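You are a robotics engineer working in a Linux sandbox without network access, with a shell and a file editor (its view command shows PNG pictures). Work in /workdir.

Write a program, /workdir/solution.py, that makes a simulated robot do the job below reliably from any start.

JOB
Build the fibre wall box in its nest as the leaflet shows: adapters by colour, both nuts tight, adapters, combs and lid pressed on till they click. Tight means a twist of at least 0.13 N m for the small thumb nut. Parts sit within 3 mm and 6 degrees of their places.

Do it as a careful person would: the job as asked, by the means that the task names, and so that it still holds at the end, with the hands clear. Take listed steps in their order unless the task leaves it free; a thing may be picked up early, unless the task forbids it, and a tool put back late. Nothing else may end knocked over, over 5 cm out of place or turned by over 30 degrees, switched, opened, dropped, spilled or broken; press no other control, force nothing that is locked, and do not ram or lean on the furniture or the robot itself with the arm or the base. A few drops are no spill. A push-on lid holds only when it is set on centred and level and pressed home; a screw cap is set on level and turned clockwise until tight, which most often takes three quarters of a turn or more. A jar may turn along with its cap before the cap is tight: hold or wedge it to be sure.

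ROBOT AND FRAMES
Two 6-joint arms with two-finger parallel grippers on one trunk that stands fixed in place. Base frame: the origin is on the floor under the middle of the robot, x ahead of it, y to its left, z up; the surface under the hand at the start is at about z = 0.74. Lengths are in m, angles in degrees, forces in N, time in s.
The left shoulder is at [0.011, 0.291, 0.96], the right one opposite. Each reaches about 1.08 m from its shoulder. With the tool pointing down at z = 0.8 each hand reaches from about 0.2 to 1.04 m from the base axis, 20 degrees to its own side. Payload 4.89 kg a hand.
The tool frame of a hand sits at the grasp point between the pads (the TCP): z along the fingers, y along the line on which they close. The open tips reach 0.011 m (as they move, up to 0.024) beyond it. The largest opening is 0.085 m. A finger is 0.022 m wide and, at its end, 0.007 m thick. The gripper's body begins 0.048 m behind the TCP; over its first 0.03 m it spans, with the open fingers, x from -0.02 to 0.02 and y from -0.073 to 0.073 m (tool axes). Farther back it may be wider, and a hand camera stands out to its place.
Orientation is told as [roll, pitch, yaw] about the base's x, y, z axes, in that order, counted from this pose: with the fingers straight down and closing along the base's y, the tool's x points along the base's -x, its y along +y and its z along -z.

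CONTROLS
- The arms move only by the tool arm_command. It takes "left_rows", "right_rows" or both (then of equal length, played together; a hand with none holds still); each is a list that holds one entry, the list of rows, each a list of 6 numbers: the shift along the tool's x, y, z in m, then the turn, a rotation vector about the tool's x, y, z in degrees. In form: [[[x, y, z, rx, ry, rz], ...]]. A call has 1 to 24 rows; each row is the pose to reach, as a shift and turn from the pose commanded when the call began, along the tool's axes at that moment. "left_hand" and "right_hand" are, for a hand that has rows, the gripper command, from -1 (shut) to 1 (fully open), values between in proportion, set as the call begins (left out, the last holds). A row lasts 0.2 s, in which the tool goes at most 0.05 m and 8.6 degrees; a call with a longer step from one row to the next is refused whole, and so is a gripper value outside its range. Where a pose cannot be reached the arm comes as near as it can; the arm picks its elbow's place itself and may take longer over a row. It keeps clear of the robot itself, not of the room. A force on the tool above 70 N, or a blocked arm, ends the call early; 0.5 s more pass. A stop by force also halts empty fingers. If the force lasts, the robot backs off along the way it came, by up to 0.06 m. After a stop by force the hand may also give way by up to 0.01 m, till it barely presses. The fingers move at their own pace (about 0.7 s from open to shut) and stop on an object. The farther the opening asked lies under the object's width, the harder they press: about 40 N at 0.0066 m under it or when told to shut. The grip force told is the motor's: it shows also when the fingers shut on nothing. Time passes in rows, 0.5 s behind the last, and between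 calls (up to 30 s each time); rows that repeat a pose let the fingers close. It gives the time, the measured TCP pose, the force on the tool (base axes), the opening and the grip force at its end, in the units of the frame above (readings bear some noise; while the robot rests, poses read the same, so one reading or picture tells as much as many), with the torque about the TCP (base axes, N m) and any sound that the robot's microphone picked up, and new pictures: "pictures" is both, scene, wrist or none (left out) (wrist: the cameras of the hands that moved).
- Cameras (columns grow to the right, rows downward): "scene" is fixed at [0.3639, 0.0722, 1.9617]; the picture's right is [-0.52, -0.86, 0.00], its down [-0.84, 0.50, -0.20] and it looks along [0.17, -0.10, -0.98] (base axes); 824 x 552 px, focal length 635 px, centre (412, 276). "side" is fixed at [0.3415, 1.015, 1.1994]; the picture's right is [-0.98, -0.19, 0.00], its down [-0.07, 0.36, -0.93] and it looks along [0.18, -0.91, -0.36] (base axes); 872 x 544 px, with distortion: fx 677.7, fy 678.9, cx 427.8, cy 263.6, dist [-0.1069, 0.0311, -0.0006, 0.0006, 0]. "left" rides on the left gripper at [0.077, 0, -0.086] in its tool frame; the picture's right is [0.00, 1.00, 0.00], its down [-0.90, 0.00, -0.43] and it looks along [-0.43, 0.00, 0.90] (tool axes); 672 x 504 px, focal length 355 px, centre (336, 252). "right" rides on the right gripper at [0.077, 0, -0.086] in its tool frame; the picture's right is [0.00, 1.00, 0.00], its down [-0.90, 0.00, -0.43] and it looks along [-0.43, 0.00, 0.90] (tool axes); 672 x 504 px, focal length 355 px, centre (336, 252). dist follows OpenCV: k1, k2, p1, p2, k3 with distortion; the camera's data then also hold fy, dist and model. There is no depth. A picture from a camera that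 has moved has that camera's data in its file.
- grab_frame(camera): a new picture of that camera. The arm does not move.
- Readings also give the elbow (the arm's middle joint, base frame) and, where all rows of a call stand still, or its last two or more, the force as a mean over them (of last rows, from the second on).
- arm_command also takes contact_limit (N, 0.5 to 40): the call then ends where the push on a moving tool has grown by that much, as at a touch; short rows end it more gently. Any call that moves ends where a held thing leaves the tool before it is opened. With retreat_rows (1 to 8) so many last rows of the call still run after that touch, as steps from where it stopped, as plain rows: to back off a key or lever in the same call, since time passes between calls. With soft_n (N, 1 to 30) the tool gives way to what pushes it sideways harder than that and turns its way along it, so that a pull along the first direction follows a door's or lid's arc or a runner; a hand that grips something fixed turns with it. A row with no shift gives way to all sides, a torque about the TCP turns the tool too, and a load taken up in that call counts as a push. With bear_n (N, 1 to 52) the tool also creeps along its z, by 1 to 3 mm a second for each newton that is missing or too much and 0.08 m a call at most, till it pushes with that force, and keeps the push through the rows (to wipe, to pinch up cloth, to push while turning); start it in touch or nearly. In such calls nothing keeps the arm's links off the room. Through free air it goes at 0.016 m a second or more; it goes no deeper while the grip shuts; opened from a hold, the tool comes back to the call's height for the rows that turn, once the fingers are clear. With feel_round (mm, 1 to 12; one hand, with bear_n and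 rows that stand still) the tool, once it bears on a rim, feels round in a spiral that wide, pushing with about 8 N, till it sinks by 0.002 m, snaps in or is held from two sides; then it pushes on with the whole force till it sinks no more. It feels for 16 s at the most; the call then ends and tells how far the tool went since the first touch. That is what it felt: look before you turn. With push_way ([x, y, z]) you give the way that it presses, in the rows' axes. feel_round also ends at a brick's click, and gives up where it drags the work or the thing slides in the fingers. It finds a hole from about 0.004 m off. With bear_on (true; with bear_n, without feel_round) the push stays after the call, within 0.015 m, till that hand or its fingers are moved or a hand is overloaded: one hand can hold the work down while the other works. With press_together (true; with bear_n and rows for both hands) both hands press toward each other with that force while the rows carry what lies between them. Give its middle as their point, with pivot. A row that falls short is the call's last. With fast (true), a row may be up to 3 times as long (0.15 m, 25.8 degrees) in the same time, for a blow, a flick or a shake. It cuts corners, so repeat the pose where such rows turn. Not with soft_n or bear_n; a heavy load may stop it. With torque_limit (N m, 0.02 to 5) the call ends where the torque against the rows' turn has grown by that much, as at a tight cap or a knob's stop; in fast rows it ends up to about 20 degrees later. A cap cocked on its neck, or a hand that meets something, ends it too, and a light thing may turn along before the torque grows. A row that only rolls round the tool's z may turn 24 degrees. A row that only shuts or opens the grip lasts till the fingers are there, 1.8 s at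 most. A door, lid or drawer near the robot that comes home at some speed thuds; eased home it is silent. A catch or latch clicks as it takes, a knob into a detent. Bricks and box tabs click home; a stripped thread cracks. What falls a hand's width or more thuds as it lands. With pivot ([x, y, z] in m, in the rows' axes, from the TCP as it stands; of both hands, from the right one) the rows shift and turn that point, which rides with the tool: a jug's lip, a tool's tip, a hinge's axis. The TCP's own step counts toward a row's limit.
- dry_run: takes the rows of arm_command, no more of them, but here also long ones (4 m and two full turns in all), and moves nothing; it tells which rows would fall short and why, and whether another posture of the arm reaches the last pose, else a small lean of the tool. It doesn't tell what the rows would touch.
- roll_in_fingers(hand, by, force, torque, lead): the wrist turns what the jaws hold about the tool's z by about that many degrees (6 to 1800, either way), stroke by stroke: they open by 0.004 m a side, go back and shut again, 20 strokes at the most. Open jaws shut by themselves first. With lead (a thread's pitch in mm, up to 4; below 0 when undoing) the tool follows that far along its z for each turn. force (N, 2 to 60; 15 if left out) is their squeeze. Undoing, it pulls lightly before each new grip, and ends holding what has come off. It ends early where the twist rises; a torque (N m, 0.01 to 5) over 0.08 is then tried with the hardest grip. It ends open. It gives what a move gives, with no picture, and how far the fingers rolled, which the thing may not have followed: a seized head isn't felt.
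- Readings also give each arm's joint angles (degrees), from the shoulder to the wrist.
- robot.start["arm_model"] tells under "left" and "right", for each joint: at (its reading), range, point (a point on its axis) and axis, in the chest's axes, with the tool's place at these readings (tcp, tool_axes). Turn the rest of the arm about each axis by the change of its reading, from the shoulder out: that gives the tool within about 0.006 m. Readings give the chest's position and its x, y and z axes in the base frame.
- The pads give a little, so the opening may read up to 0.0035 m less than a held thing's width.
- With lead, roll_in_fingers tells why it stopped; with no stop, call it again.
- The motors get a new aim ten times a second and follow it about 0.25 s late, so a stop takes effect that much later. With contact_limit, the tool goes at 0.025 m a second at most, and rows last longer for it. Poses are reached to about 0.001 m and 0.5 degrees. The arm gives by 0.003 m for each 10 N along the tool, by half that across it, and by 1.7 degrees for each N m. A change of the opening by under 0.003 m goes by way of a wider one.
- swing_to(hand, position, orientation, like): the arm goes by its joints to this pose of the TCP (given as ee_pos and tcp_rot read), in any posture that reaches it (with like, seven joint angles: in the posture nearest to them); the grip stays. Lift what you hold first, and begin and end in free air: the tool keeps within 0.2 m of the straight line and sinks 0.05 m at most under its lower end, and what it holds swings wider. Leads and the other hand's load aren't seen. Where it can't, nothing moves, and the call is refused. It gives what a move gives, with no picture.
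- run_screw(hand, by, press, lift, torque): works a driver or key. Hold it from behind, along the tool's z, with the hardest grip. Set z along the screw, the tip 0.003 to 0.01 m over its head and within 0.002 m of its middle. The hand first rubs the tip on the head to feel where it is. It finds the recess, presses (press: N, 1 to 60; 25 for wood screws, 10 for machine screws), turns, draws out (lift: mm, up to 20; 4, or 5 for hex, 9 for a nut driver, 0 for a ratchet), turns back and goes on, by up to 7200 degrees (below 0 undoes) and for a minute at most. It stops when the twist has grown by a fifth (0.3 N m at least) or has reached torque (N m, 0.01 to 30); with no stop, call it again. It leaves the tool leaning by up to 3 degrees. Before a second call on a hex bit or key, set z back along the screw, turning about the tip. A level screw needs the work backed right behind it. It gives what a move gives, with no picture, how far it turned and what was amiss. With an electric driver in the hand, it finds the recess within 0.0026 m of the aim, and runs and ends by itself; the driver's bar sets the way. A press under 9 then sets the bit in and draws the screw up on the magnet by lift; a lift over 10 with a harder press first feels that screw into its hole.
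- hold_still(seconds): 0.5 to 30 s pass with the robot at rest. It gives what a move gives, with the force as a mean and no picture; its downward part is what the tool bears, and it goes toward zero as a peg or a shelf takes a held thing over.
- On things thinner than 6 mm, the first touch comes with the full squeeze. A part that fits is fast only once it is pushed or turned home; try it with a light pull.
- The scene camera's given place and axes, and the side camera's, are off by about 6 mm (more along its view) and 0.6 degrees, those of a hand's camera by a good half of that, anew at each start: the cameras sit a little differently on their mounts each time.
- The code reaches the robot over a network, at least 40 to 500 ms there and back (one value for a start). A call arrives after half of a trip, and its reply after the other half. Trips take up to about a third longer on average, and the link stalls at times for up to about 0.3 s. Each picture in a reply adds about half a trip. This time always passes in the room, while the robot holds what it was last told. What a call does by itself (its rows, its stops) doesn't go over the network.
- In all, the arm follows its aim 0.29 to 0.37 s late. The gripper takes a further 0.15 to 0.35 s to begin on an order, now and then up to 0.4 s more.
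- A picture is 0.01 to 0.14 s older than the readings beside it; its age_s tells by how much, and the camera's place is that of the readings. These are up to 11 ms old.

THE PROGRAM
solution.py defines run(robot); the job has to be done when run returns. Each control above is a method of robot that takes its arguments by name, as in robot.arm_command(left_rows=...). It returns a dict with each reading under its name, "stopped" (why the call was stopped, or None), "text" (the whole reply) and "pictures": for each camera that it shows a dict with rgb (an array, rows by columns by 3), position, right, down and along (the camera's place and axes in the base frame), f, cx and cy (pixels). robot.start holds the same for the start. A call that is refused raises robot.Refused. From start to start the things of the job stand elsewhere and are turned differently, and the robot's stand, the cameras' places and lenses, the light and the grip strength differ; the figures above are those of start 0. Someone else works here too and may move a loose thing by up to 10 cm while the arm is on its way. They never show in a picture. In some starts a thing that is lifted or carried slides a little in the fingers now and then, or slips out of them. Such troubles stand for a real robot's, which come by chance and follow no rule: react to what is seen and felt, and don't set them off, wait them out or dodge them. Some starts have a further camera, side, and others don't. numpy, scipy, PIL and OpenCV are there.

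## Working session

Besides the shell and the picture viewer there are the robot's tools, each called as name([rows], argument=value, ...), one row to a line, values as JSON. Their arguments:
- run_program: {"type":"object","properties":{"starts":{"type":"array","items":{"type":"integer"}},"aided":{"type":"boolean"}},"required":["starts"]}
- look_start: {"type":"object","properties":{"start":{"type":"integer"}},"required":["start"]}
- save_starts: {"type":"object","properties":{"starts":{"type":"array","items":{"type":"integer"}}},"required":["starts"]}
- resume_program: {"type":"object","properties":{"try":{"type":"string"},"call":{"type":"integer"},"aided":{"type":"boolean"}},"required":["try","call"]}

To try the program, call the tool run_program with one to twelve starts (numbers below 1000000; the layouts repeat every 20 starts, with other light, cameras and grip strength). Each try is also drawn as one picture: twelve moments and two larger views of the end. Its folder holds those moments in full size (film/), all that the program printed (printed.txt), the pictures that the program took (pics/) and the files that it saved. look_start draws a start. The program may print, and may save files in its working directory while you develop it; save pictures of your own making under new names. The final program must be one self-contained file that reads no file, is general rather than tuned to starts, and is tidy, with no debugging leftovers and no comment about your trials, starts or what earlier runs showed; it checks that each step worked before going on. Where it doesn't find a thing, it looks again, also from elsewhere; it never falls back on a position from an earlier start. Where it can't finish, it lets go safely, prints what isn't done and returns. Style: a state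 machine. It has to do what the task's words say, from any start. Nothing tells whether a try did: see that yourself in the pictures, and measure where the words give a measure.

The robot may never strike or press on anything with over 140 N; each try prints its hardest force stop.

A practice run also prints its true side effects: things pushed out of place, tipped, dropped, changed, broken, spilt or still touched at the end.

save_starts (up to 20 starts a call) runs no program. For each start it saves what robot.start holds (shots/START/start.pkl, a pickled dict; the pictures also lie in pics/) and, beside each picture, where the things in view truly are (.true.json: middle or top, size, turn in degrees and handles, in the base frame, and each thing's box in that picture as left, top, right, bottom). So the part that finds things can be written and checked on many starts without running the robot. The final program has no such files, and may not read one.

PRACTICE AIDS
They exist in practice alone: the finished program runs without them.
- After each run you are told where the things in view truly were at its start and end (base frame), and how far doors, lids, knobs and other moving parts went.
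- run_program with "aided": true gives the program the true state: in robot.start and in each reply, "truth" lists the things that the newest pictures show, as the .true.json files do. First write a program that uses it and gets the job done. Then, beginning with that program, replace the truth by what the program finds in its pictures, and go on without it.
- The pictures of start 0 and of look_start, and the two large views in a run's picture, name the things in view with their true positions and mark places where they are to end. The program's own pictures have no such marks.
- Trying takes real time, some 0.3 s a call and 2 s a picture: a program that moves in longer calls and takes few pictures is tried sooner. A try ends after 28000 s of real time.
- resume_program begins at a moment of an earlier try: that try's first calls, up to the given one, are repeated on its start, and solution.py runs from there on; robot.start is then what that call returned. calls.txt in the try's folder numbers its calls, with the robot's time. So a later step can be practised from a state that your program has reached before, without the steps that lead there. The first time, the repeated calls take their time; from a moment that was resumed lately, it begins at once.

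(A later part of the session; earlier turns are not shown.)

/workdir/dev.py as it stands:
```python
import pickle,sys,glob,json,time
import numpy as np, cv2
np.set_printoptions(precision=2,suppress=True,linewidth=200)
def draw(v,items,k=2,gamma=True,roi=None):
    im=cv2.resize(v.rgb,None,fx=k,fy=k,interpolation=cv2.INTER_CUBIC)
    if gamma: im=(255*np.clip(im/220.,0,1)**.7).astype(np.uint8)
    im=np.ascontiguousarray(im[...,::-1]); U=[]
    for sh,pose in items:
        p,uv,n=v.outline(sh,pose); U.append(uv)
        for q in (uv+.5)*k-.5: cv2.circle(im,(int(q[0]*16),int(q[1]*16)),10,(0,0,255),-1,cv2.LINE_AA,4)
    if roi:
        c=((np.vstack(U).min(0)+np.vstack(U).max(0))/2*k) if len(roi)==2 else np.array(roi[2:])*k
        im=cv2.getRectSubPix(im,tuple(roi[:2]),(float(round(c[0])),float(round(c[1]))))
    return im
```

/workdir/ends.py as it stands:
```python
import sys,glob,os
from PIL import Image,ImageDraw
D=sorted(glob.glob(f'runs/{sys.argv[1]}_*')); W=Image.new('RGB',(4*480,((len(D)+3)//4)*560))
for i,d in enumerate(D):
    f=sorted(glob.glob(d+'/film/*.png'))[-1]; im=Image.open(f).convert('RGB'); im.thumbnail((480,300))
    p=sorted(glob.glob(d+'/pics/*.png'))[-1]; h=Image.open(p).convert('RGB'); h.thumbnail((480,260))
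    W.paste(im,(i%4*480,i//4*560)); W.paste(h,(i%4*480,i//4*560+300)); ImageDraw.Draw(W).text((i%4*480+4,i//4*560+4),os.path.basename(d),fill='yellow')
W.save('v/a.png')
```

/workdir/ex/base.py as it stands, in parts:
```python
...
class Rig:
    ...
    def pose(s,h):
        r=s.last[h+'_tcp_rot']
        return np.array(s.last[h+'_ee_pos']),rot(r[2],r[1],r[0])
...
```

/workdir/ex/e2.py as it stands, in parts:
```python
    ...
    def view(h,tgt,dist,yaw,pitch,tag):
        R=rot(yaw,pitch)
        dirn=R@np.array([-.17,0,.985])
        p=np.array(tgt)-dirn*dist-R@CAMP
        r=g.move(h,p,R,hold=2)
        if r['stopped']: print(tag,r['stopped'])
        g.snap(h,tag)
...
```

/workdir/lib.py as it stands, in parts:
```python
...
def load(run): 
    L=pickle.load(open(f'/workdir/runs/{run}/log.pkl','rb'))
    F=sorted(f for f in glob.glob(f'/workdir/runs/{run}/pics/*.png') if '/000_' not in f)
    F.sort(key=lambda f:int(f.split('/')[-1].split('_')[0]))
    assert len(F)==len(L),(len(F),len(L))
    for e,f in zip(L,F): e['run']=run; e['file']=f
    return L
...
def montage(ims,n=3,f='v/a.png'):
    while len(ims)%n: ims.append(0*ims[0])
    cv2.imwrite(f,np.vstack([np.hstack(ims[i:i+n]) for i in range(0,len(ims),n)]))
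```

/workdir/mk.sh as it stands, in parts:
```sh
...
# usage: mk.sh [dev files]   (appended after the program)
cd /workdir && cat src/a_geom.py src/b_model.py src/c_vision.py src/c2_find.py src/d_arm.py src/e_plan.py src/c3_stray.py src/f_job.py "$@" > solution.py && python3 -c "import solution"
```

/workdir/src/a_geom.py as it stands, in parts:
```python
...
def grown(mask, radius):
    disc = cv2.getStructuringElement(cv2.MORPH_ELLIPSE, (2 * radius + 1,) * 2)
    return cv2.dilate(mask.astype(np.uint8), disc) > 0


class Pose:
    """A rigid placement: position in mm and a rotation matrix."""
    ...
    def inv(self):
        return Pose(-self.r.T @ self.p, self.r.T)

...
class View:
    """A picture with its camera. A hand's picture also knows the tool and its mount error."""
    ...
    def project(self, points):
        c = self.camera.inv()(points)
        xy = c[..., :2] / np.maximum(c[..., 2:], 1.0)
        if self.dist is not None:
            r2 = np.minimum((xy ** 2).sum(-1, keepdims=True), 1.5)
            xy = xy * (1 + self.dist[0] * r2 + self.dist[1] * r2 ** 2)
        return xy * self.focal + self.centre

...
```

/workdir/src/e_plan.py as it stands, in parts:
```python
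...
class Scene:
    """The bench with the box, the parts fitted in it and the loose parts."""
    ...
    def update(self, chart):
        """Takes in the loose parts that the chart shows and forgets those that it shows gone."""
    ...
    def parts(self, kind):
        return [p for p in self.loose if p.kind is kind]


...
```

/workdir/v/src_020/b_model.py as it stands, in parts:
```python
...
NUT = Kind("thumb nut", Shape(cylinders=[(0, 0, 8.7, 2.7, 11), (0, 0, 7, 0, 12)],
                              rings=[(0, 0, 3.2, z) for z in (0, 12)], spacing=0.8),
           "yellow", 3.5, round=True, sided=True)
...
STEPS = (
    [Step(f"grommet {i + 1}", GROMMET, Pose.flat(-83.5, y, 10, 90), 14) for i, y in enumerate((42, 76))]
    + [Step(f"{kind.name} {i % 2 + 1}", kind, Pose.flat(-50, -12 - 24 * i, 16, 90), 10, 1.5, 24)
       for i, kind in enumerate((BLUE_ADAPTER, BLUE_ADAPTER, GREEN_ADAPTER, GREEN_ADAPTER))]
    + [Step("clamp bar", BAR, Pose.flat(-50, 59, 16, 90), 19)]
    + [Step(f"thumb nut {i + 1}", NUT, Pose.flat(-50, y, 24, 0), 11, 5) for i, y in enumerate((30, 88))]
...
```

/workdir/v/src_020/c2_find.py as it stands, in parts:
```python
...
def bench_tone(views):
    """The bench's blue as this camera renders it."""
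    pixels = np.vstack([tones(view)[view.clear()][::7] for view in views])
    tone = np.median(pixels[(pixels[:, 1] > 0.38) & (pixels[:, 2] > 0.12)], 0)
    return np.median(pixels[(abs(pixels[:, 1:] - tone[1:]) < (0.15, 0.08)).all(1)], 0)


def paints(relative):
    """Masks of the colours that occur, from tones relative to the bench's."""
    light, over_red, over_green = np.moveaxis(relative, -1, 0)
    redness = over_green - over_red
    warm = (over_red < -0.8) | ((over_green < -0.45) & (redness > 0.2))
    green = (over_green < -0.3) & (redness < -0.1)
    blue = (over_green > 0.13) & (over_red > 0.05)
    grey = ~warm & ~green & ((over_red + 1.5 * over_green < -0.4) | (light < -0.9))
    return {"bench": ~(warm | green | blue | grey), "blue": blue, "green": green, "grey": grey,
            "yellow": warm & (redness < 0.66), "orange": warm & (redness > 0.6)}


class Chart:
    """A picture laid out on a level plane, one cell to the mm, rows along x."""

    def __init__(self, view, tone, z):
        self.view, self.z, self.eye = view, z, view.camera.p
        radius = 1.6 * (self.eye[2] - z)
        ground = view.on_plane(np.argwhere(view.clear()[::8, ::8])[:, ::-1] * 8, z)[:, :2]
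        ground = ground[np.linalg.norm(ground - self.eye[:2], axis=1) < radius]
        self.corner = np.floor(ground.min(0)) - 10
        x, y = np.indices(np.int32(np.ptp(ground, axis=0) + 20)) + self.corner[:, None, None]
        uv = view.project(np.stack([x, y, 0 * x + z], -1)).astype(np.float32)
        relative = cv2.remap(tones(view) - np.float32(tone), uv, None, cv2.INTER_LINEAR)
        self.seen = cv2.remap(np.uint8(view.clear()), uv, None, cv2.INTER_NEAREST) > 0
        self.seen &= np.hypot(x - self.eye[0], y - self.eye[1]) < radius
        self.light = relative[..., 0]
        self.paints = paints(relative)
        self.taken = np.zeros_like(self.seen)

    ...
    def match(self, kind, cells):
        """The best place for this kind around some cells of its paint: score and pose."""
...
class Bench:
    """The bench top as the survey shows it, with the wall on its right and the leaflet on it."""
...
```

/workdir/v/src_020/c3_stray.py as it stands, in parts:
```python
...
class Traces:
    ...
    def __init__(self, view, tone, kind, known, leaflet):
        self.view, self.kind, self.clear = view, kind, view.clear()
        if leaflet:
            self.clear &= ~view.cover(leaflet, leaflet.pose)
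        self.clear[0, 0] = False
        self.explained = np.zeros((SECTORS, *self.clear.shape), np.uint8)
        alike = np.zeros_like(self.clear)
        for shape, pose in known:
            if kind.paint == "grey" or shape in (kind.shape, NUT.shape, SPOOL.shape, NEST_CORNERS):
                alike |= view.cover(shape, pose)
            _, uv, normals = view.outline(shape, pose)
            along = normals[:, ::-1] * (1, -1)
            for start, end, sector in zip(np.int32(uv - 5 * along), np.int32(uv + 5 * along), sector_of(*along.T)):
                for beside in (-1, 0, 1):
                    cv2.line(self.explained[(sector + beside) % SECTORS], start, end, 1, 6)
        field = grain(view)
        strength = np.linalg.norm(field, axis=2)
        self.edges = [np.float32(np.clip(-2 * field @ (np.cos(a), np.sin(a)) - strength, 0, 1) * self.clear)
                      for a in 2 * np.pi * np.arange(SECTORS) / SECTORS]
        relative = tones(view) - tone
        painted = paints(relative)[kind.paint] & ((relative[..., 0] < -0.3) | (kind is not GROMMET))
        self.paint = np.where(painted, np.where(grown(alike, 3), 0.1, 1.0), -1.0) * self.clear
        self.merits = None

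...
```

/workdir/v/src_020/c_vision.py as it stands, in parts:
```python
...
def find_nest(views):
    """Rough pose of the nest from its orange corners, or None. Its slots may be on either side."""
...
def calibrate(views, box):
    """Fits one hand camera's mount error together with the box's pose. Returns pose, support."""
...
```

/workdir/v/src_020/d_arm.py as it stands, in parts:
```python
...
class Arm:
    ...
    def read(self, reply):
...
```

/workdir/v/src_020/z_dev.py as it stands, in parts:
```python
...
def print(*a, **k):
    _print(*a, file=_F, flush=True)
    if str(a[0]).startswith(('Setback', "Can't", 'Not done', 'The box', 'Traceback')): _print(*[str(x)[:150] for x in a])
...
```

View /workdir/v/a.png

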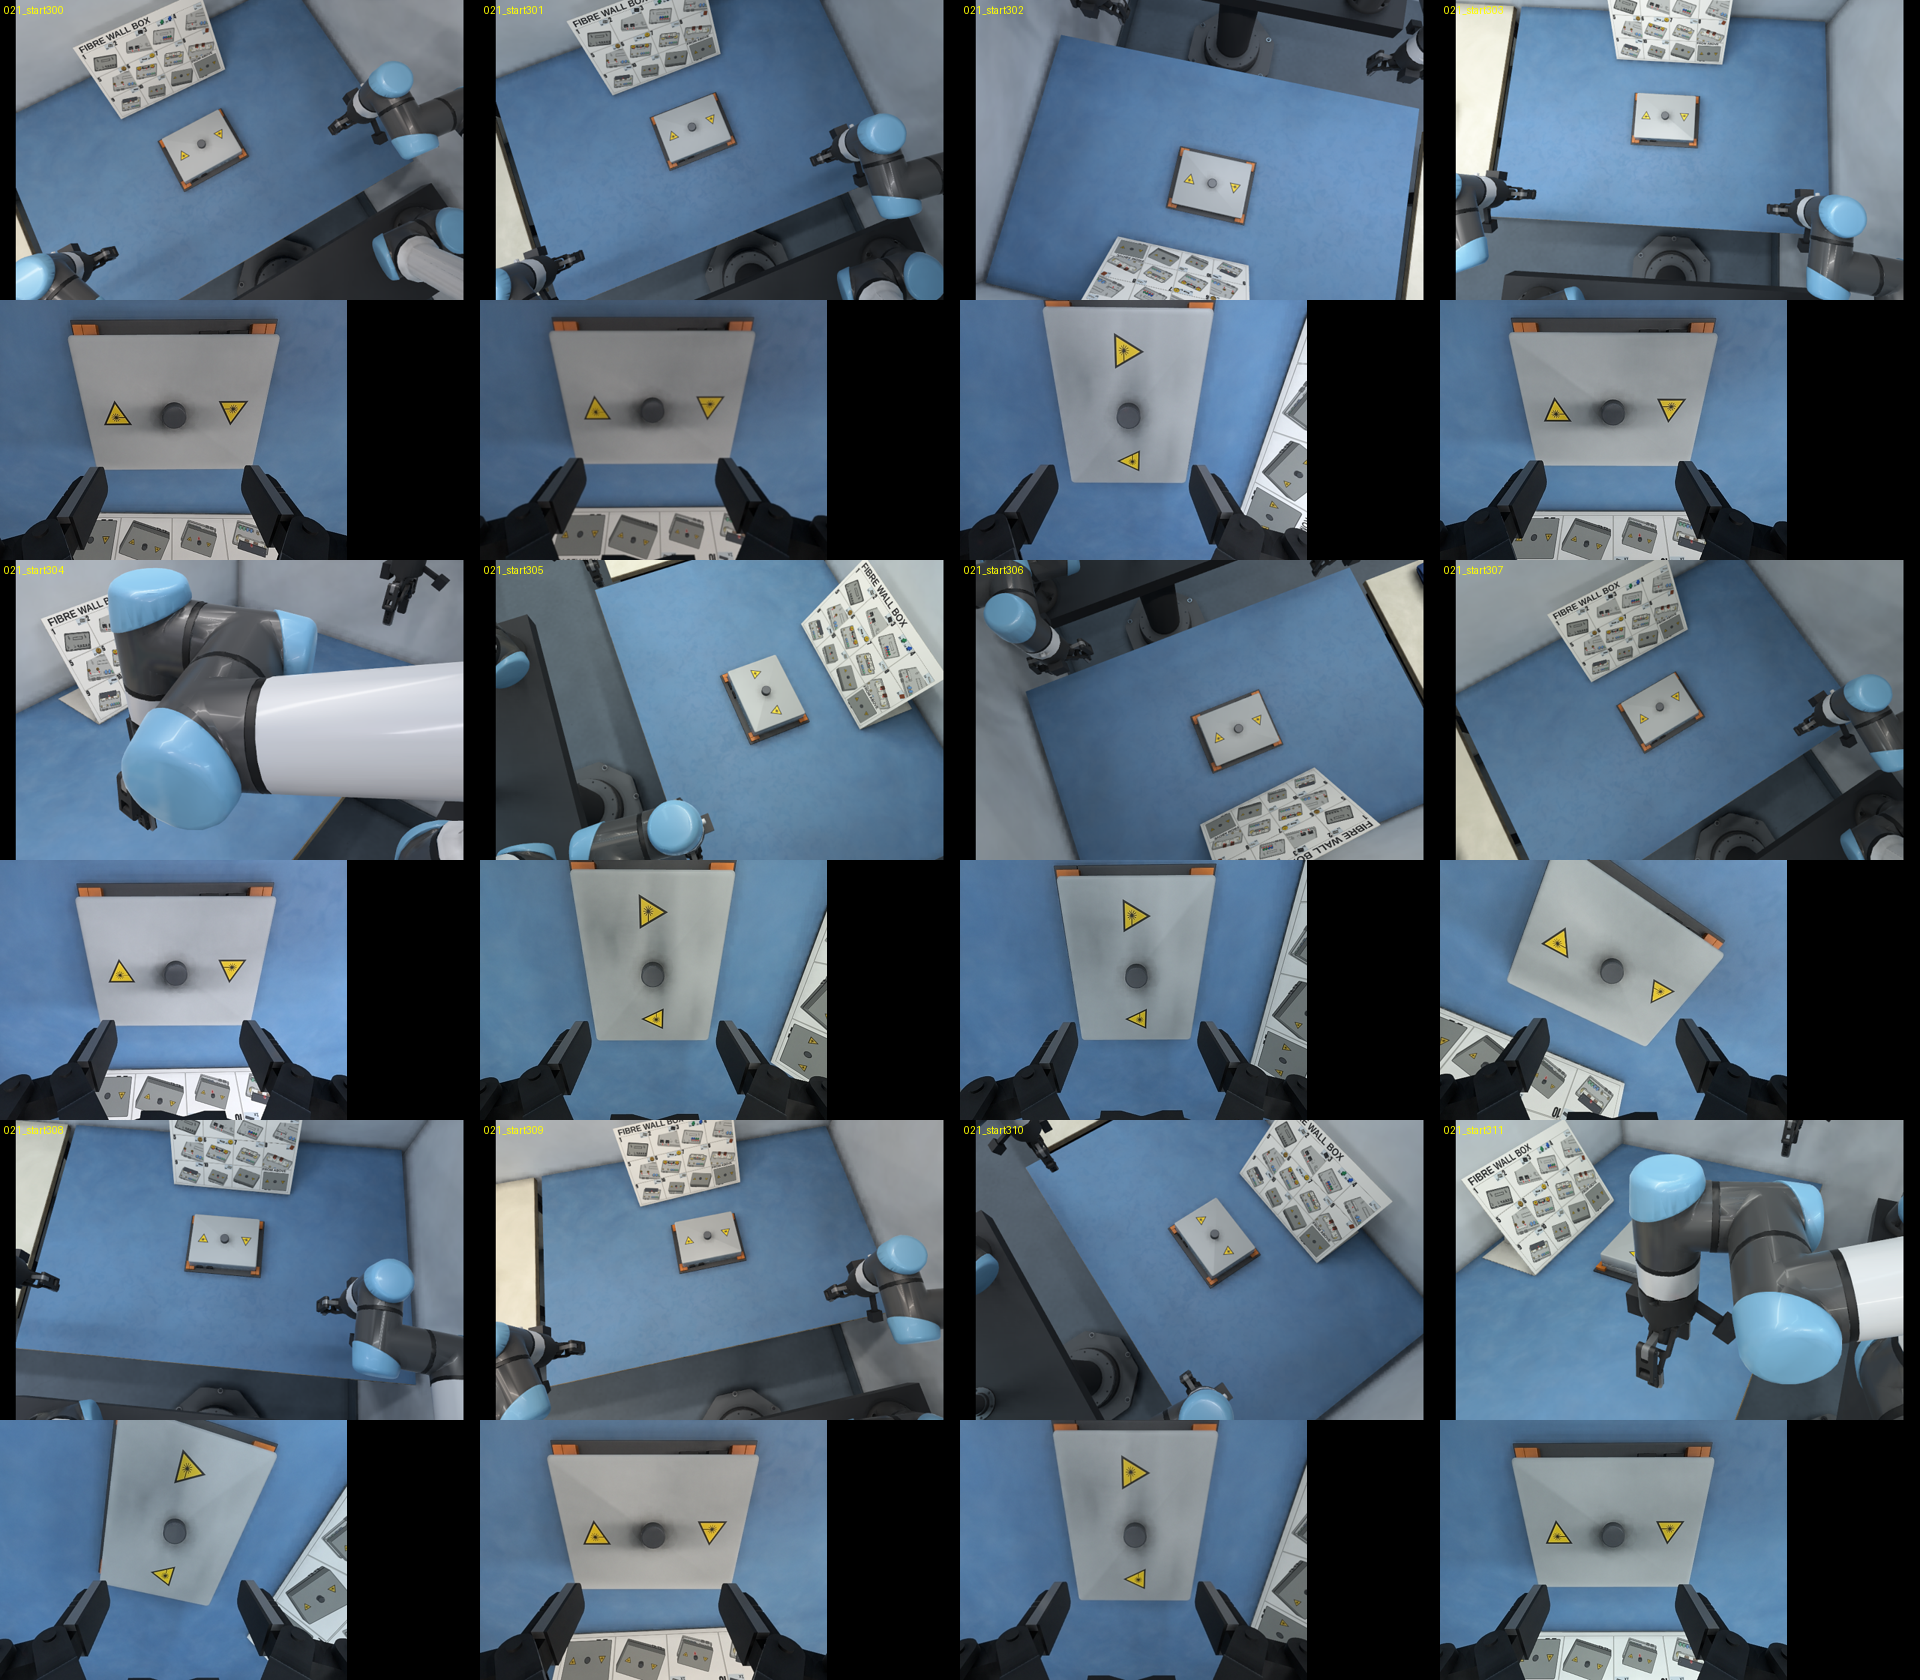

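```bash
cd /workdir; cat > sheet.py <<'E'
import sys,glob,os
from PIL import Image,ImageDraw
P=sorted(p for p in glob.glob(f'runs/{sys.argv[1]}/pics/*.png') if not os.path.basename(p).startswith('000'))
a,b=int(sys.argv[2]),int(sys.argv[3]); n=int(sys.argv[4]) if len(sys.argv)>4 else 10; w=1920//n; h=w*3//4
P=P[a:b]; W=Image.new('RGB',(n*w,((len(P)+n-1)//n)*h))
for i,p in enumerate(P):
    W.paste(Image.open(p).convert('RGB').resize((w,h),Image.LANCZOS),(i%n*w,i//n*h)); ImageDraw.Draw(W).text((i%n*w+3,i//n*h+2),f'{a+i} '+os.path.basename(p)[:-4],fill='yellow')
W.save('v/a.png'); print(len(P))
E
ls runs/021_start303/pics/*.png | wc -l; cat runs/021_start303/pics/020*.json; python3 sheet.py 021_start303 16 136 10
```

```text
217
120cat: 'runs/021_start303/pics/020*.json': No such file or directory
```

View /workdir/v/a.png

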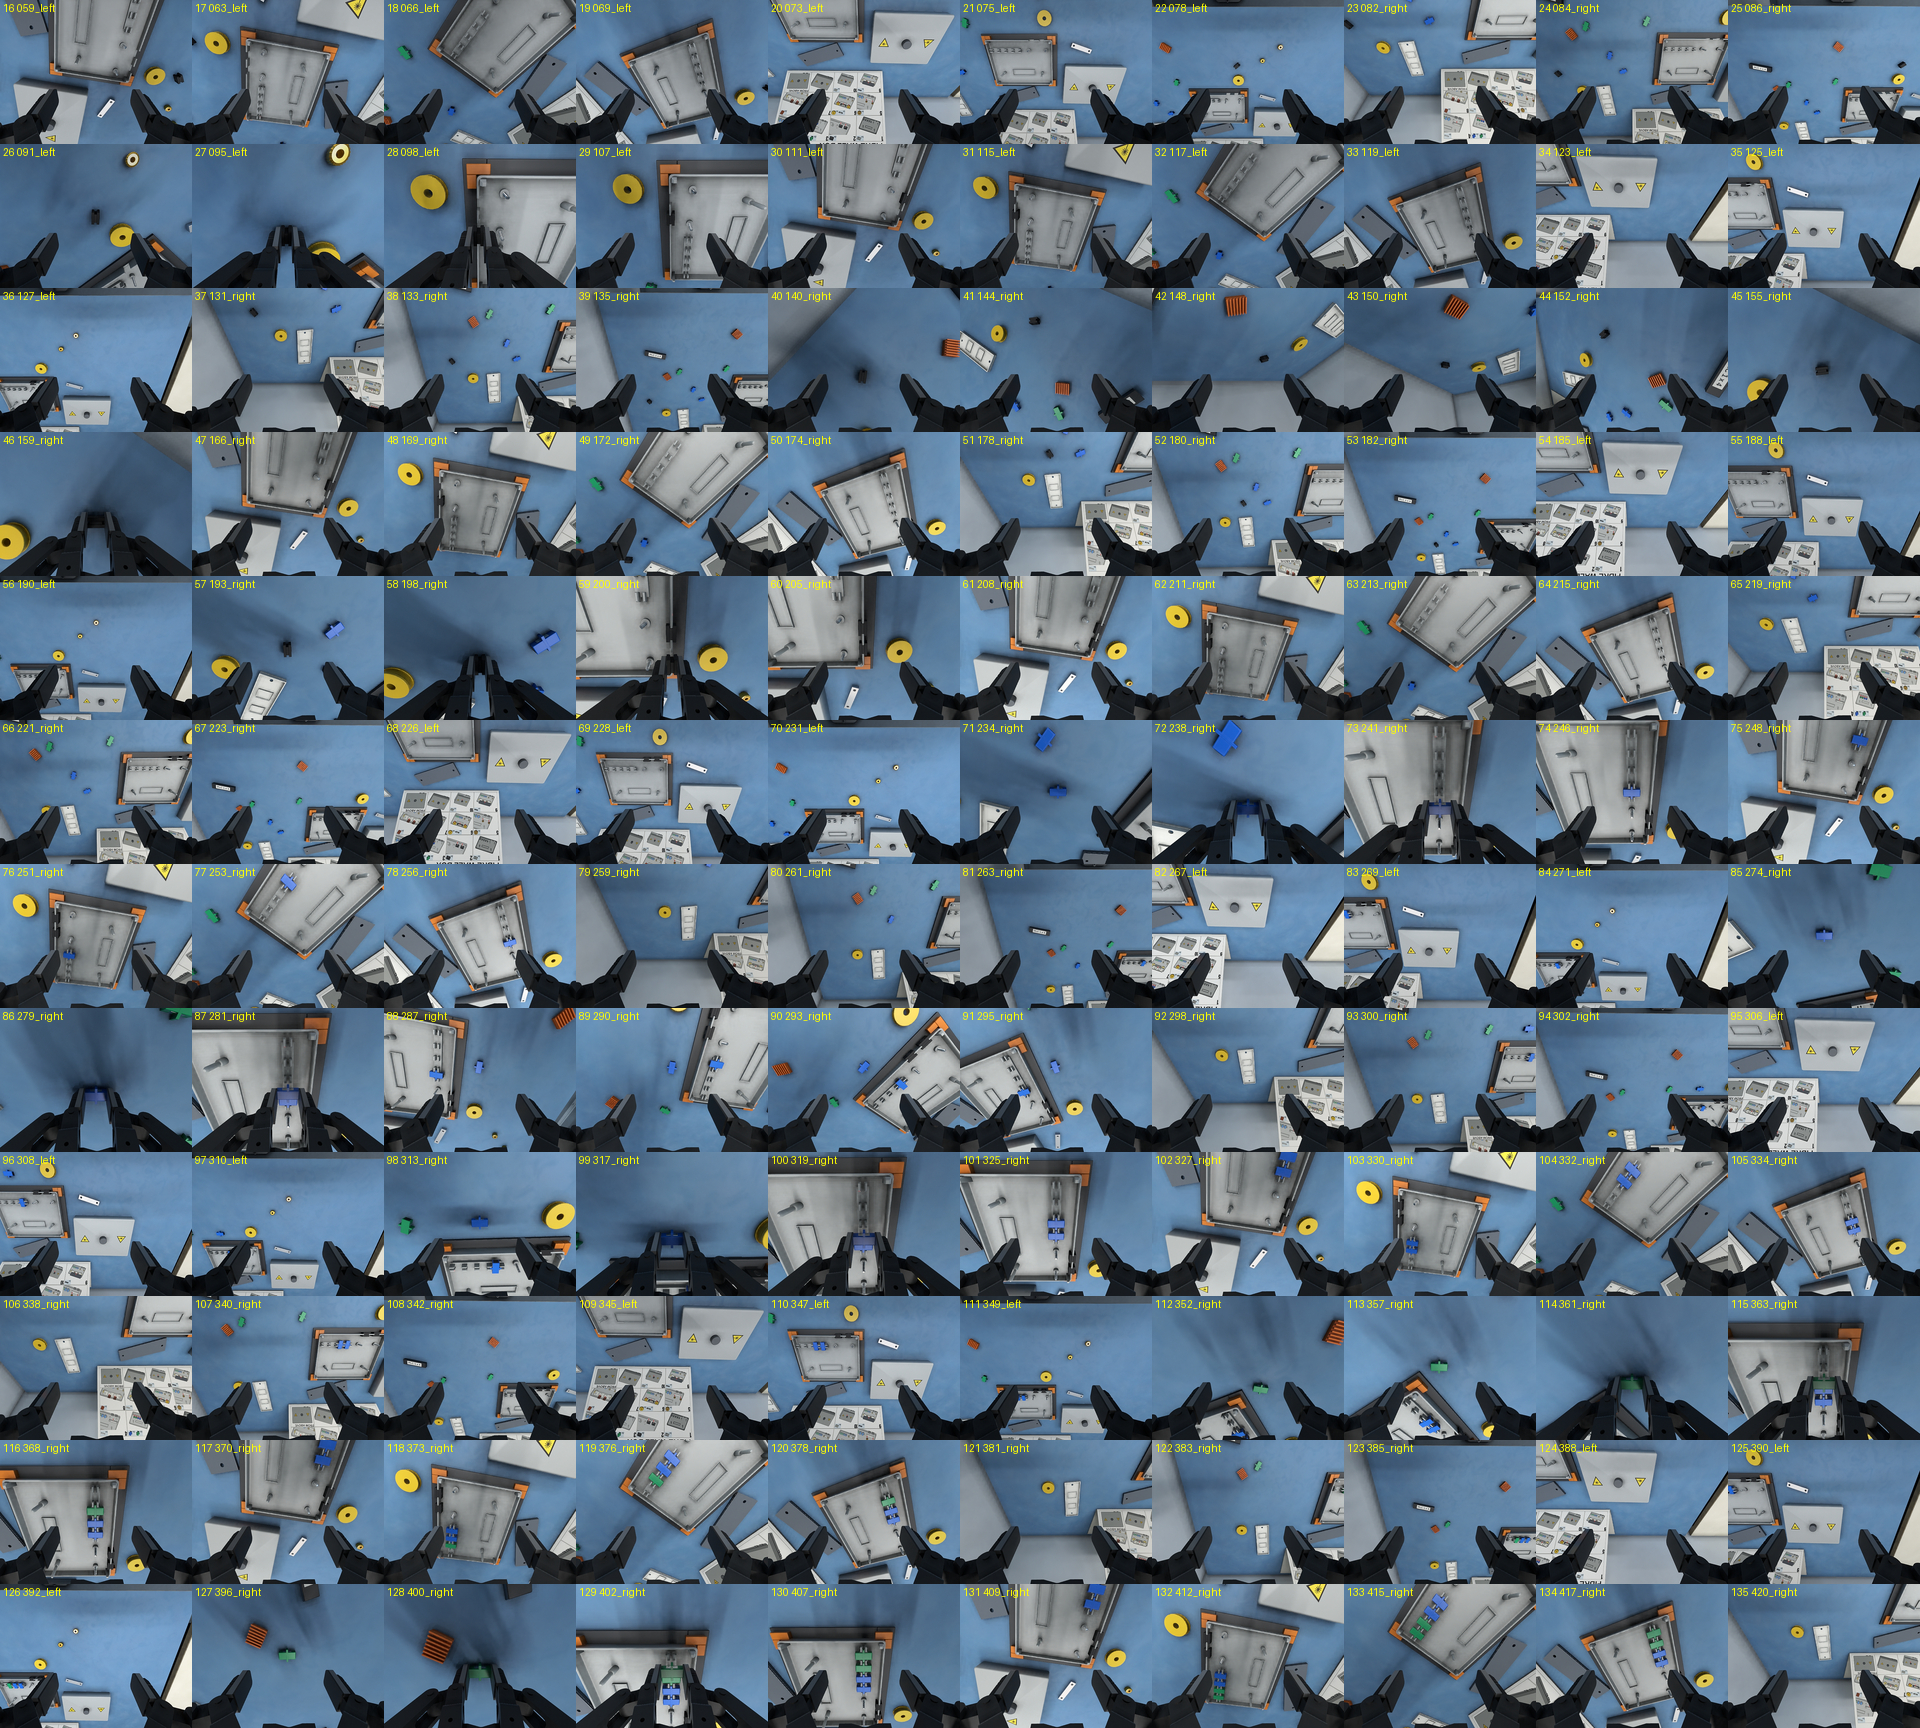

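```bash
cd /workdir; f=$(ls runs/021_start303/pics/*.json | sed -n 8p); echo $f; cat $f; echo; sed -n 1,40p t17.py; cat lib.py | head -40
```

```text
runs/021_start303/pics/011_right.json
{"position": [0.6815, -0.2791, 1.0782], "right": [0.0023, 1.0, -0.0001], "down": [0.726, -0.0016, 0.6877], "along": [0.6877, -0.0016, -0.726], "f": 355.3, "cx": 336.0, "cy": 252.0, "age_s": 0.047}
# offline: plan grasp + spare place for the stray cases, and for synthetic tipped parts
from t16 import *
exec(open('src/f_job.py').read())
class R:
    start=pickle.load(open('shots/0/start.pkl','rb')); Refused=KeyError
def job_of(e):
    j=Job(R); j.scene=scene_of(e)
    for a in j.arms: a.box=j.scene.box; a.aim=a.tool=a.rest
    return j
def trial(j,k,part,label):
    step=next(s for s in STEPS if s.kind is k); Job.step=property(lambda self:step)
    j.scene.loose.append(part); t0=time.time()
    g=plan_grasp(j.scene,j.arms,step,part,Relief(j.scene,1,part))
    if not g: print(label,'NO GRASP'); j.scene.loose.remove(part); return
    j.arms.sort(key=lambda a:a is not g.arm); j.held=None; j.arm.aim=j.arm.tool=j.arm.rest; j.arm.opening=85
    r0=j.route(g.tool.shifted(dz=50))
    j.scene.loose.remove(part); j.arm.aim=j.arm.tool=g.tool; j.arm.opening=g.grip.width; j.held=g.grip.held; n=0; place=None
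    for p in spare_places(j.scene,j.arms,step,g.grip):
        n+=1; rows=j.route(p.shifted(dz=25))
        if rows: place=p; break
    print(label,g.arm.name,f'cost {g.cost:.0f} tool tilt {g.tool.tilt:.0f} w {g.grip.width:.0f}/{g.grip.opening:.0f} route',bool(r0),'place#',n,place and (place.p,lean_of(place),round(j.arm.posture(place)[2]),'up %.2f'%(place@j.held).r[2,2],'maxrot %.1f'%max(a.angle_to(b) for a,b in zip(rows,rows[1:]))),f'{time.time()-t0:.0f}s',flush=True)
    j.arm.aim=j.arm.tool=j.arm.rest
if __name__=='__main__':
    C=list(cases('014')); rng=np.random.default_rng(int(sys.argv[1]))
    for it in range(int(sys.argv[2])):
        run,_,g,t=C[rng.integers(len(C))]; j=job_of(g[0]); k=[GROMMET,BLUE_ADAPTER,BAR,NUT,SPLITTER,COMB][it%6]
        rel=Relief(j.scene,1)
        while 1:
            ang=rng.choice([90,-90]+[180]); r=turn((0,0,rng.uniform(0,360)))@turn(np.eye(3)[0 if k in(BAR,SPLITTER,BLUE_ADAPTER) else rng.integers(2)]*ang)
            m=j.scene.box((rng.uniform(-200,100),rng.uniform(-300,200),0)); m[2]+=(abs(r)@k.size)[2]/2
            pose=k.likeliest(Pose(m-r@k.middle,r),r[:,2]); pts=pose(body_points(k))
            if (rel.heights[tuple(np.int32(pts[:,:2]-Bench.CORNER).T)]==0).all(): break
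        trial(j,k,Part(k,pose,astray=True),f'{k.name} {ang} {m}')
import glob,pickle,time,json,sys
for f in ('a_geom','b_model','c_vision','c2_find','d_arm','e_plan','c3_stray'): exec(open(f'/workdir/src/{f}.py').read())
from dev import draw
NAMES={'cable grommet':GROMMET,'fibre spool':SPOOL,'splitter module':SPLITTER,'cable clamp bar':BAR,'white splice cassette':CASSETTE,'cassette cover':COVER,'blue adapter':BLUE_ADAPTER,'green adapter':GREEN_ADAPTER,'small thumb nut':NUT,'splice comb':COMB}
def true_parts(things):
    if isinstance(things,dict): things=things['things']
    return [Part(NAMES[t['name']],Pose.flat(t['centre'][0]*1000,t['centre'][1]*1000,740,t['yaw']+(90 if t['name']=='splice comb' else 0))) for t in things if t['name'] in NAMES]
def layout(s):
    P=[]
    for f in glob.glob(f'/workdir/shots/{s%20}/pics/*.true.json'):
        for p in true_parts(json.load(open(f))):
            if not any(np.linalg.norm(q.pose.p-p.pose.p)<3 for q in P): P.append(p)
    return P
def mkview(e,me): return View(e['pic'],np.array(me),e['opening'],Pose(*e['tool']))
def survey(d):
    L=pickle.load(open(d+'/log.pkl','rb')); R={e['h']:e for e in L if e['tag']=='result'}
    return [(e['h'],mkview(e,R[e['h']]['me'])) for e in L if e['tag']=='survey'],Pose(*R['right']['box']),L
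KN={k.name:k for k in KINDS}; NAMES['wall box lid']=LID; SN={s.name:s for s in STEPS}
def load(run): 
    L=pickle.load(open(f'/workdir/runs/{run}/log.pkl','rb'))
    F=sorted(f for f in glob.glob(f'/workdir/runs/{run}/pics/*.png') if '/000_' not in f)
    F.sort(key=lambda f:int(f.split('/')[-1].split('_')[0]))
    assert len(F)==len(L),(len(F),len(L))
    for e,f in zip(L,F): e['run']=run; e['file']=f
    return L
def view_of(e):
    pic=dict(e['pic'],rgb=cv2.imread(e['file'])[...,::-1])
    return View(pic,np.array(e['me']),e['opening'],Pose(*e['tool']))
def things(e):
    t=e['truth'] or []
    return t['things'] if isinstance(t,dict) else t
def kind_of(e): return SN[e['tag'].split(' ',1)[1]].kind
def montage(ims,n=3,f='v/a.png'):
    while len(ims)%n: ims.append(0*ims[0])
    cv2.imwrite(f,np.vstack([np.hstack(ims[i:i+n]) for i in range(0,len(ims),n)]))
```

```bash
cd /workdir; cat > clean.py <<'E'
# offline replay of the survey of a CLEAN run (no log.pkl): views from pics/*.json
from lib import *
exec(open('src/f_job.py').read())
np.set_printoptions(precision=1,suppress=True,linewidth=200)
_e=pickle.load(open('runs/018_start90/log.pkl','rb'))[0]
_v=View(dict(_e['pic'],rgb=np.zeros((504,672,3),np.uint8)))
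MOUNT=Pose(*_e['tool']).inv()@_v.told
def files(run):
    F=[f for f in glob.glob(f'runs/{run}/pics/*.png') if '/000_' not in f]
    return sorted(F,key=lambda f:int(f.split('/')[-1].split('_')[0]))
def cview(f,me,opening=85.):
    pic=dict(json.load(open(f[:-4]+'.json')),rgb=cv2.imread(f)[...,::-1]); told=View(pic).told
    return View(pic,me,opening,told@MOUNT.inv())
def hand(f): return f.split('_')[-1][:-4]
def replay(run):
    F=files(run); ME={'left':np.zeros(6),'right':np.zeros(6)}
    V=[cview(f,ME[hand(f)]) for f in F[:16]]
    nest=find_nest(V[:6]); B={}; T={}
    for h,a,c in (('left',V[:3],V[6:11]),('right',V[3:6],V[11:16])):
        B[h],s=calibrate(c,nest); T[h]=bench_tone(a)
    charts=[Chart(v,T[hand(f)],B[hand(f)].p[2]) for v,f in zip(V[:6],F)]
    sc=Scene(B['left'],Bench(charts,B['left']))
    for c in charts: sc.update(c)
    kinds=[s.kind for s in STEPS]; miss={k.name for k in kinds if len(sc.parts(k))!=kinds.count(k)}
    return dict(F=F,ME=ME,B=B,T=T,charts=charts,scene=sc,missing=miss)
if __name__=='__main__':
    for d in sorted(sum([glob.glob('runs/'+a+'*') for a in sys.argv[1:]],[])):
        r=replay(d[5:]); print(d,r['missing'],len(r['scene'].loose),flush=True)
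E
python3 clean.py 021
```

```text
runs/021_start300 set() 17
runs/021_start301 set() 17
runs/021_start302 set() 17
runs/021_start303 {'thumb nut'} 16
runs/021_start304 set() 17
runs/021_start305 set() 17
runs/021_start306 set() 17
runs/021_start307 set() 17
runs/021_start308 set() 17
runs/021_start309 set() 17
runs/021_start310 set() 17
runs/021_start311 set() 17
```

```bash
cd /workdir; cat > t37.py <<'E'
from clean import *
r=replay('021_start303'); sc=r['scene']; print([(p.pose.p) for p in sc.parts(NUT)], r['T'])
ims=[]
for c in r['charts'][:3]:
  for at in ((517,224),(468,283)):
    ij=np.int32(np.array(at)-c.corner)
    if (ij<25).any() or (ij+25>c.seen.shape).any() or not c.seen[tuple(ij)]: continue
    uv=np.int32(c.view.project(np.r_[at,746])); im=c.view.rgb[max(uv[1]-25,0):uv[1]+25,uv[0]-25:uv[0]+25,::-1]
    ims.append(cv2.resize(im,(300,300),interpolation=cv2.INTER_NEAREST))
    w=np.s_[ij[0]-25:ij[0]+25,ij[1]-25:ij[1]+25]; m=np.zeros((50,50,3),np.uint8)
    for k,col in dict(bench=(120,60,20),blue=(255,0,0),green=(0,200,0),grey=(180,180,180),yellow=(0,255,255),orange=(0,100,255)).items(): m[c.paints[k][w]]=col
    ims.append(cv2.resize(m,(300,300),interpolation=cv2.INTER_NEAREST))
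    cells=np.argwhere(c.paints['yellow'][w])+ij-25
    c.taken[:]=0
    print(at,len(cells),len(cells) and c.match(NUT,cells)[0])
montage(ims,4)
E
python3 t37.py
```

```text
[array([518. , 224. , 739.7])] {'left': array([4.9, 0.5, 0.2], dtype=float32), 'right': array([4.8, 0.5, 0.2], dtype=float32)}
(517, 224) 254 0.8446669578552246
(468, 283) 99 0.372097373008728
```

View /workdir/v/a.png

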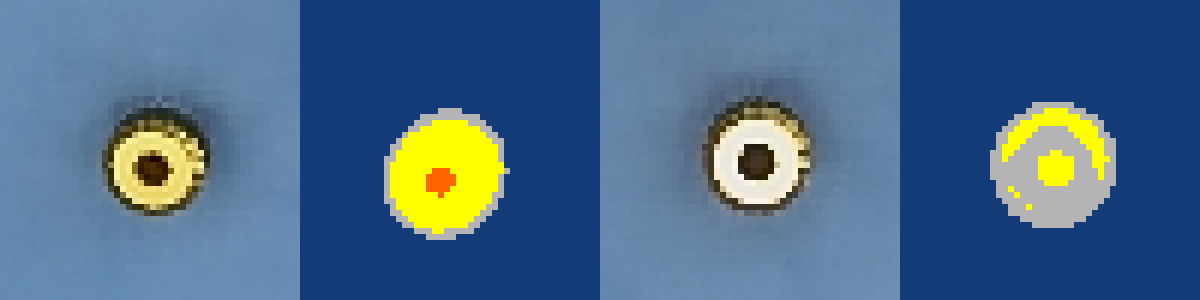

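```bash
cd /workdir
python3 - <<'E'
s=open('src/c2_find.py').read()
old=s[s.index('def paints(relative):'):s.index('class Chart:')]
new='''def paints(relative, cells_per_mm):
    """Masks of the colours that occur, from tones relative to the bench's. Glare on brass is yellow."""
    light, over_red, over_green = np.moveaxis(relative, -1, 0)
    redness = over_green - over_red
    warm = (over_red < -0.8) | ((over_green < -0.45) & (redness > 0.2))
    green = (over_green < -0.3) & (redness < -0.1)
    blue = (over_green > 0.13) & (over_red > 0.05)
    grey = ~warm & ~green & ((over_red + 1.5 * over_green < -0.4) | (light < -0.9))
    glare = grey & (light > 0.3) & grown(warm, 4 * cells_per_mm)
    return {"bench": ~(warm | green | blue | grey), "blue": blue, "green": green, "grey": grey,
            "yellow": warm & (redness < 0.66) | glare, "orange": warm & (redness > 0.6)}


'''
s=s.replace(old,new).replace("self.paints = paints(relative)","self.paints = paints(relative, 1)")
open('src/c2_find.py','w').write(s)
s=open('src/c3_stray.py').read()
s=s.replace("paints(relative)[kind.paint]","paints(relative, 2)[kind.paint]")
open('src/c3_stray.py','w').write(s)
E
python3 t37.py; python3 - <<'E'
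import json,pickle
t=json.load(open('/workdir/shots/500003/pics/000_left.true.json')); print(str(t)[:700])
s=pickle.load(open('/workdir/shots/500003/start.pkl','rb')); print(s.keys(), s['pictures']['left'].keys())
E
```

```text
[array([518. , 224. , 739.7]), array([468. , 283. , 739.7])] {'left': array([4.9, 0.5, 0.2], dtype=float32), 'right': array([4.8, 0.5, 0.2], dtype=float32)}
(517, 224) 254 0.8446669578552246
(468, 283) 209 0.7856534123420715
{'time_s': 0.0, 'things': [{'name': 'cable grommet', 'centre': [0.538, 0.129, 0.747], 'size': [0.022, 0.013, 0.014], 'yaw': -50.0, 'tilt': 0, 'foot_top_z': [0.74, 0.754]}, {'name': 'cable grommet', 'centre': [0.797, -0.456, 0.747], 'size': [0.022, 0.013, 0.014], 'yaw': 33.0, 'tilt': 0, 'foot_top_z': [0.74, 0.754]}, {'name': 'fibre spool', 'centre': [0.876, -0.375, 0.747], 'size': [0.044, 0.044, 0.014], 'yaw': 122.0, 'tilt': 0, 'foot_top_z': [0.74, 0.754]}, {'name': 'fibre spool', 'centre': [0.599, 0.133, 0.747], 'size': [0.044, 0.044, 0.014], 'yaw': -24.0, 'tilt': 0, 'foot_top_z': [0.74, 0.754], 'box': [194, 36, 247, 92]}, {'name': 'splitter module', 'centre': [0.549, -0.41, 0.746], 'size': 
dict_keys(['stopped', 'text', 't', 'left_ee_pos', 'left_tcp_rot', 'left_wrist_force', 'left_torque', 'left_grip_width', 'left_grip_force', 'left_joint angles', 'left_elbow', 'right_ee_pos', 'right_tcp_rot', 'right_wrist_force', 'right_torque', 'right_grip_width', 'right_grip_force', 'right_joint angles', 'right_elbow', 'chest position', 'chest axes', 'pictures', 'arm_model']) dict_keys(['position', 'right', 'down', 'along', 'f', 'cx', 'cy', 'age_s', 'rgb'])
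```

save_starts(starts=[1000,1001,1002,1003,1004,1005,1006,1007,1008,1009,1010,1011,1012,1013,1014,1015,1016,1017,1018,1019])

```text
shots/1000: start.pkl, pics/000_scene.true.json, pics/000_right.true.json, pics/000_left.true.json, pics/000_side.true.json
shots/1001: start.pkl, pics/000_scene.true.json, pics/000_right.true.json, pics/000_left.true.json, pics/000_side.true.json
shots/1002: start.pkl, pics/000_scene.true.json, pics/000_right.true.json, pics/000_left.true.json, pics/000_side.true.json
shots/1003: start.pkl, pics/000_scene.true.json, pics/000_right.true.json, pics/000_left.true.json, pics/000_side.true.json
shots/1004: start.pkl, pics/000_scene.true.json, pics/000_right.true.json, pics/000_left.true.json, pics/000_side.true.json
shots/1005: start.pkl, pics/000_scene.true.json, pics/000_right.true.json, pics/000_left.true.json, pics/000_side.true.json
shots/1006: start.pkl, pics/000_scene.true.json, pics/000_right.true.json, pics/000_left.true.json, pics/000_side.true.json
shots/1007: start.pkl, pics/000_scene.true.json, pics/000_right.true.json, pics/000_left.true.json, pics/000_side.true.json
shots/1008: start.pkl, pics/000_scene.true.json, pics/000_right.true.json, pics/000_left.true.json, pics/000_side.true.json
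shots/1009: start.pkl, pics/000_scene.true.json, pics/000_right.true.json, pics/000_left.true.json, pics/000_side.true.json
shots/1010: start.pkl, pics/000_scene.true.json, pics/000_right.true.json, pics/000_left.true.json, pics/000_side.true.json
shots/1011: start.pkl, pics/000_scene.true.json, pics/000_right.true.json, pics/000_left.true.json, pics/000_side.true.json
shots/1012: start.pkl, pics/000_scene.true.json, pics/000_right.true.json, pics/000_left.true.json, pics/000_side.true.json
shots/1013: start.pkl, pics/000_scene.true.json, pics/000_right.true.json, pics/000_left.true.json, pics/000_side.true.json
shots/1014: start.pkl, pics/000_scene.true.json, pics/000_right.true.json, pics/000_left.true.json, pics/000_side.true.json
shots/1015: start.pkl, pics/000_scene.true.json, pics/000_right.true.json, pics/000_left.true.json, pics/000_side.true.json
shots/1016: start.pkl, pics/000_scene.true.json, pics/000_right.true.json, pics/000_left.true.json, pics/000_side.true.json
shots/1017: start.pkl, pics/000_scene.true.json, pics/000_right.true.json, pics/000_left.true.json, pics/000_side.true.json
shots/1018: start.pkl, pics/000_scene.true.json, pics/000_right.true.json, pics/000_left.true.json, pics/000_side.true.json
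shots/1019: start.pkl, pics/000_scene.true.json, pics/000_right.true.json, pics/000_left.true.json, pics/000_side.true.json
```

save_starts(starts=[1020,1021,1022,1023,1024,1025,1026,1027,1028,1029,1030,1031,1032,1033,1034,1035,1036,1037,1038,1039])

```text
shots/1020: start.pkl, pics/000_scene.true.json, pics/000_right.true.json, pics/000_left.true.json, pics/000_side.true.json
shots/1021: start.pkl, pics/000_scene.true.json, pics/000_right.true.json, pics/000_left.true.json, pics/000_side.true.json
shots/1022: start.pkl, pics/000_scene.true.json, pics/000_right.true.json, pics/000_left.true.json, pics/000_side.true.json
shots/1023: start.pkl, pics/000_scene.true.json, pics/000_right.true.json, pics/000_left.true.json, pics/000_side.true.json
shots/1024: start.pkl, pics/000_scene.true.json, pics/000_right.true.json, pics/000_left.true.json, pics/000_side.true.json
shots/1025: start.pkl, pics/000_scene.true.json, pics/000_right.true.json, pics/000_left.true.json, pics/000_side.true.json
shots/1026: start.pkl, pics/000_scene.true.json, pics/000_right.true.json, pics/000_left.true.json, pics/000_side.true.json
shots/1027: start.pkl, pics/000_scene.true.json, pics/000_right.true.json, pics/000_left.true.json, pics/000_side.true.json
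shots/1028: start.pkl, pics/000_scene.true.json, pics/000_right.true.json, pics/000_left.true.json, pics/000_side.true.json
shots/1029: start.pkl, pics/000_scene.true.json, pics/000_right.true.json, pics/000_left.true.json, pics/000_side.true.json
shots/1030: start.pkl, pics/000_scene.true.json, pics/000_right.true.json, pics/000_left.true.json, pics/000_side.true.json
shots/1031: start.pkl, pics/000_scene.true.json, pics/000_right.true.json, pics/000_left.true.json, pics/000_side.true.json
shots/1032: start.pkl, pics/000_scene.true.json, pics/000_right.true.json, pics/000_left.true.json, pics/000_side.true.json
shots/1033: start.pkl, pics/000_scene.true.json, pics/000_right.true.json, pics/000_left.true.json, pics/000_side.true.json
shots/1034: start.pkl, pics/000_scene.true.json, pics/000_right.true.json, pics/000_left.true.json, pics/000_side.true.json
shots/1035: start.pkl, pics/000_scene.true.json, pics/000_right.true.json, pics/000_left.true.json, pics/000_side.true.json
shots/1036: start.pkl, pics/000_scene.true.json, pics/000_right.true.json, pics/000_left.true.json, pics/000_side.true.json
shots/1037: start.pkl, pics/000_scene.true.json, pics/000_right.true.json, pics/000_left.true.json, pics/000_side.true.json
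shots/1038: start.pkl, pics/000_scene.true.json, pics/000_right.true.json, pics/000_left.true.json, pics/000_side.true.json
shots/1039: start.pkl, pics/000_scene.true.json, pics/000_right.true.json, pics/000_left.true.json, pics/000_side.true.json
```

save_starts(starts=[1040,1041,1042,1043,1044,1045,1046,1047,1048,1049,1050,1051,1052,1053,1054,1055,1056,1057,1058,1059])

```text
shots/1040: start.pkl, pics/000_scene.true.json, pics/000_right.true.json, pics/000_left.true.json, pics/000_side.true.json
shots/1041: start.pkl, pics/000_scene.true.json, pics/000_right.true.json, pics/000_left.true.json, pics/000_side.true.json
shots/1042: start.pkl, pics/000_scene.true.json, pics/000_right.true.json, pics/000_left.true.json, pics/000_side.true.json
shots/1043: start.pkl, pics/000_scene.true.json, pics/000_right.true.json, pics/000_left.true.json, pics/000_side.true.json
shots/1044: start.pkl, pics/000_scene.true.json, pics/000_right.true.json, pics/000_left.true.json, pics/000_side.true.json
shots/1045: start.pkl, pics/000_scene.true.json, pics/000_right.true.json, pics/000_left.true.json, pics/000_side.true.json
shots/1046: start.pkl, pics/000_scene.true.json, pics/000_right.true.json, pics/000_left.true.json, pics/000_side.true.json
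shots/1047: start.pkl, pics/000_scene.true.json, pics/000_right.true.json, pics/000_left.true.json, pics/000_side.true.json
shots/1048: start.pkl, pics/000_scene.true.json, pics/000_right.true.json, pics/000_left.true.json, pics/000_side.true.json
shots/1049: start.pkl, pics/000_scene.true.json, pics/000_right.true.json, pics/000_left.true.json, pics/000_side.true.json
shots/1050: start.pkl, pics/000_scene.true.json, pics/000_right.true.json, pics/000_left.true.json, pics/000_side.true.json
shots/1051: start.pkl, pics/000_scene.true.json, pics/000_right.true.json, pics/000_left.true.json, pics/000_side.true.json
shots/1052: start.pkl, pics/000_scene.true.json, pics/000_right.true.json, pics/000_left.true.json, pics/000_side.true.json
shots/1053: start.pkl, pics/000_scene.true.json, pics/000_right.true.json, pics/000_left.true.json, pics/000_side.true.json
shots/1054: start.pkl, pics/000_scene.true.json, pics/000_right.true.json, pics/000_left.true.json, pics/000_side.true.json
shots/1055: start.pkl, pics/000_scene.true.json, pics/000_right.true.json, pics/000_left.true.json, pics/000_side.true.json
shots/1056: start.pkl, pics/000_scene.true.json, pics/000_right.true.json, pics/000_left.true.json, pics/000_side.true.json
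shots/1057: start.pkl, pics/000_scene.true.json, pics/000_right.true.json, pics/000_left.true.json, pics/000_side.true.json
shots/1058: start.pkl, pics/000_scene.true.json, pics/000_right.true.json, pics/000_left.true.json, pics/000_side.true.json
shots/1059: start.pkl, pics/000_scene.true.json, pics/000_right.true.json, pics/000_left.true.json, pics/000_side.true.json
```

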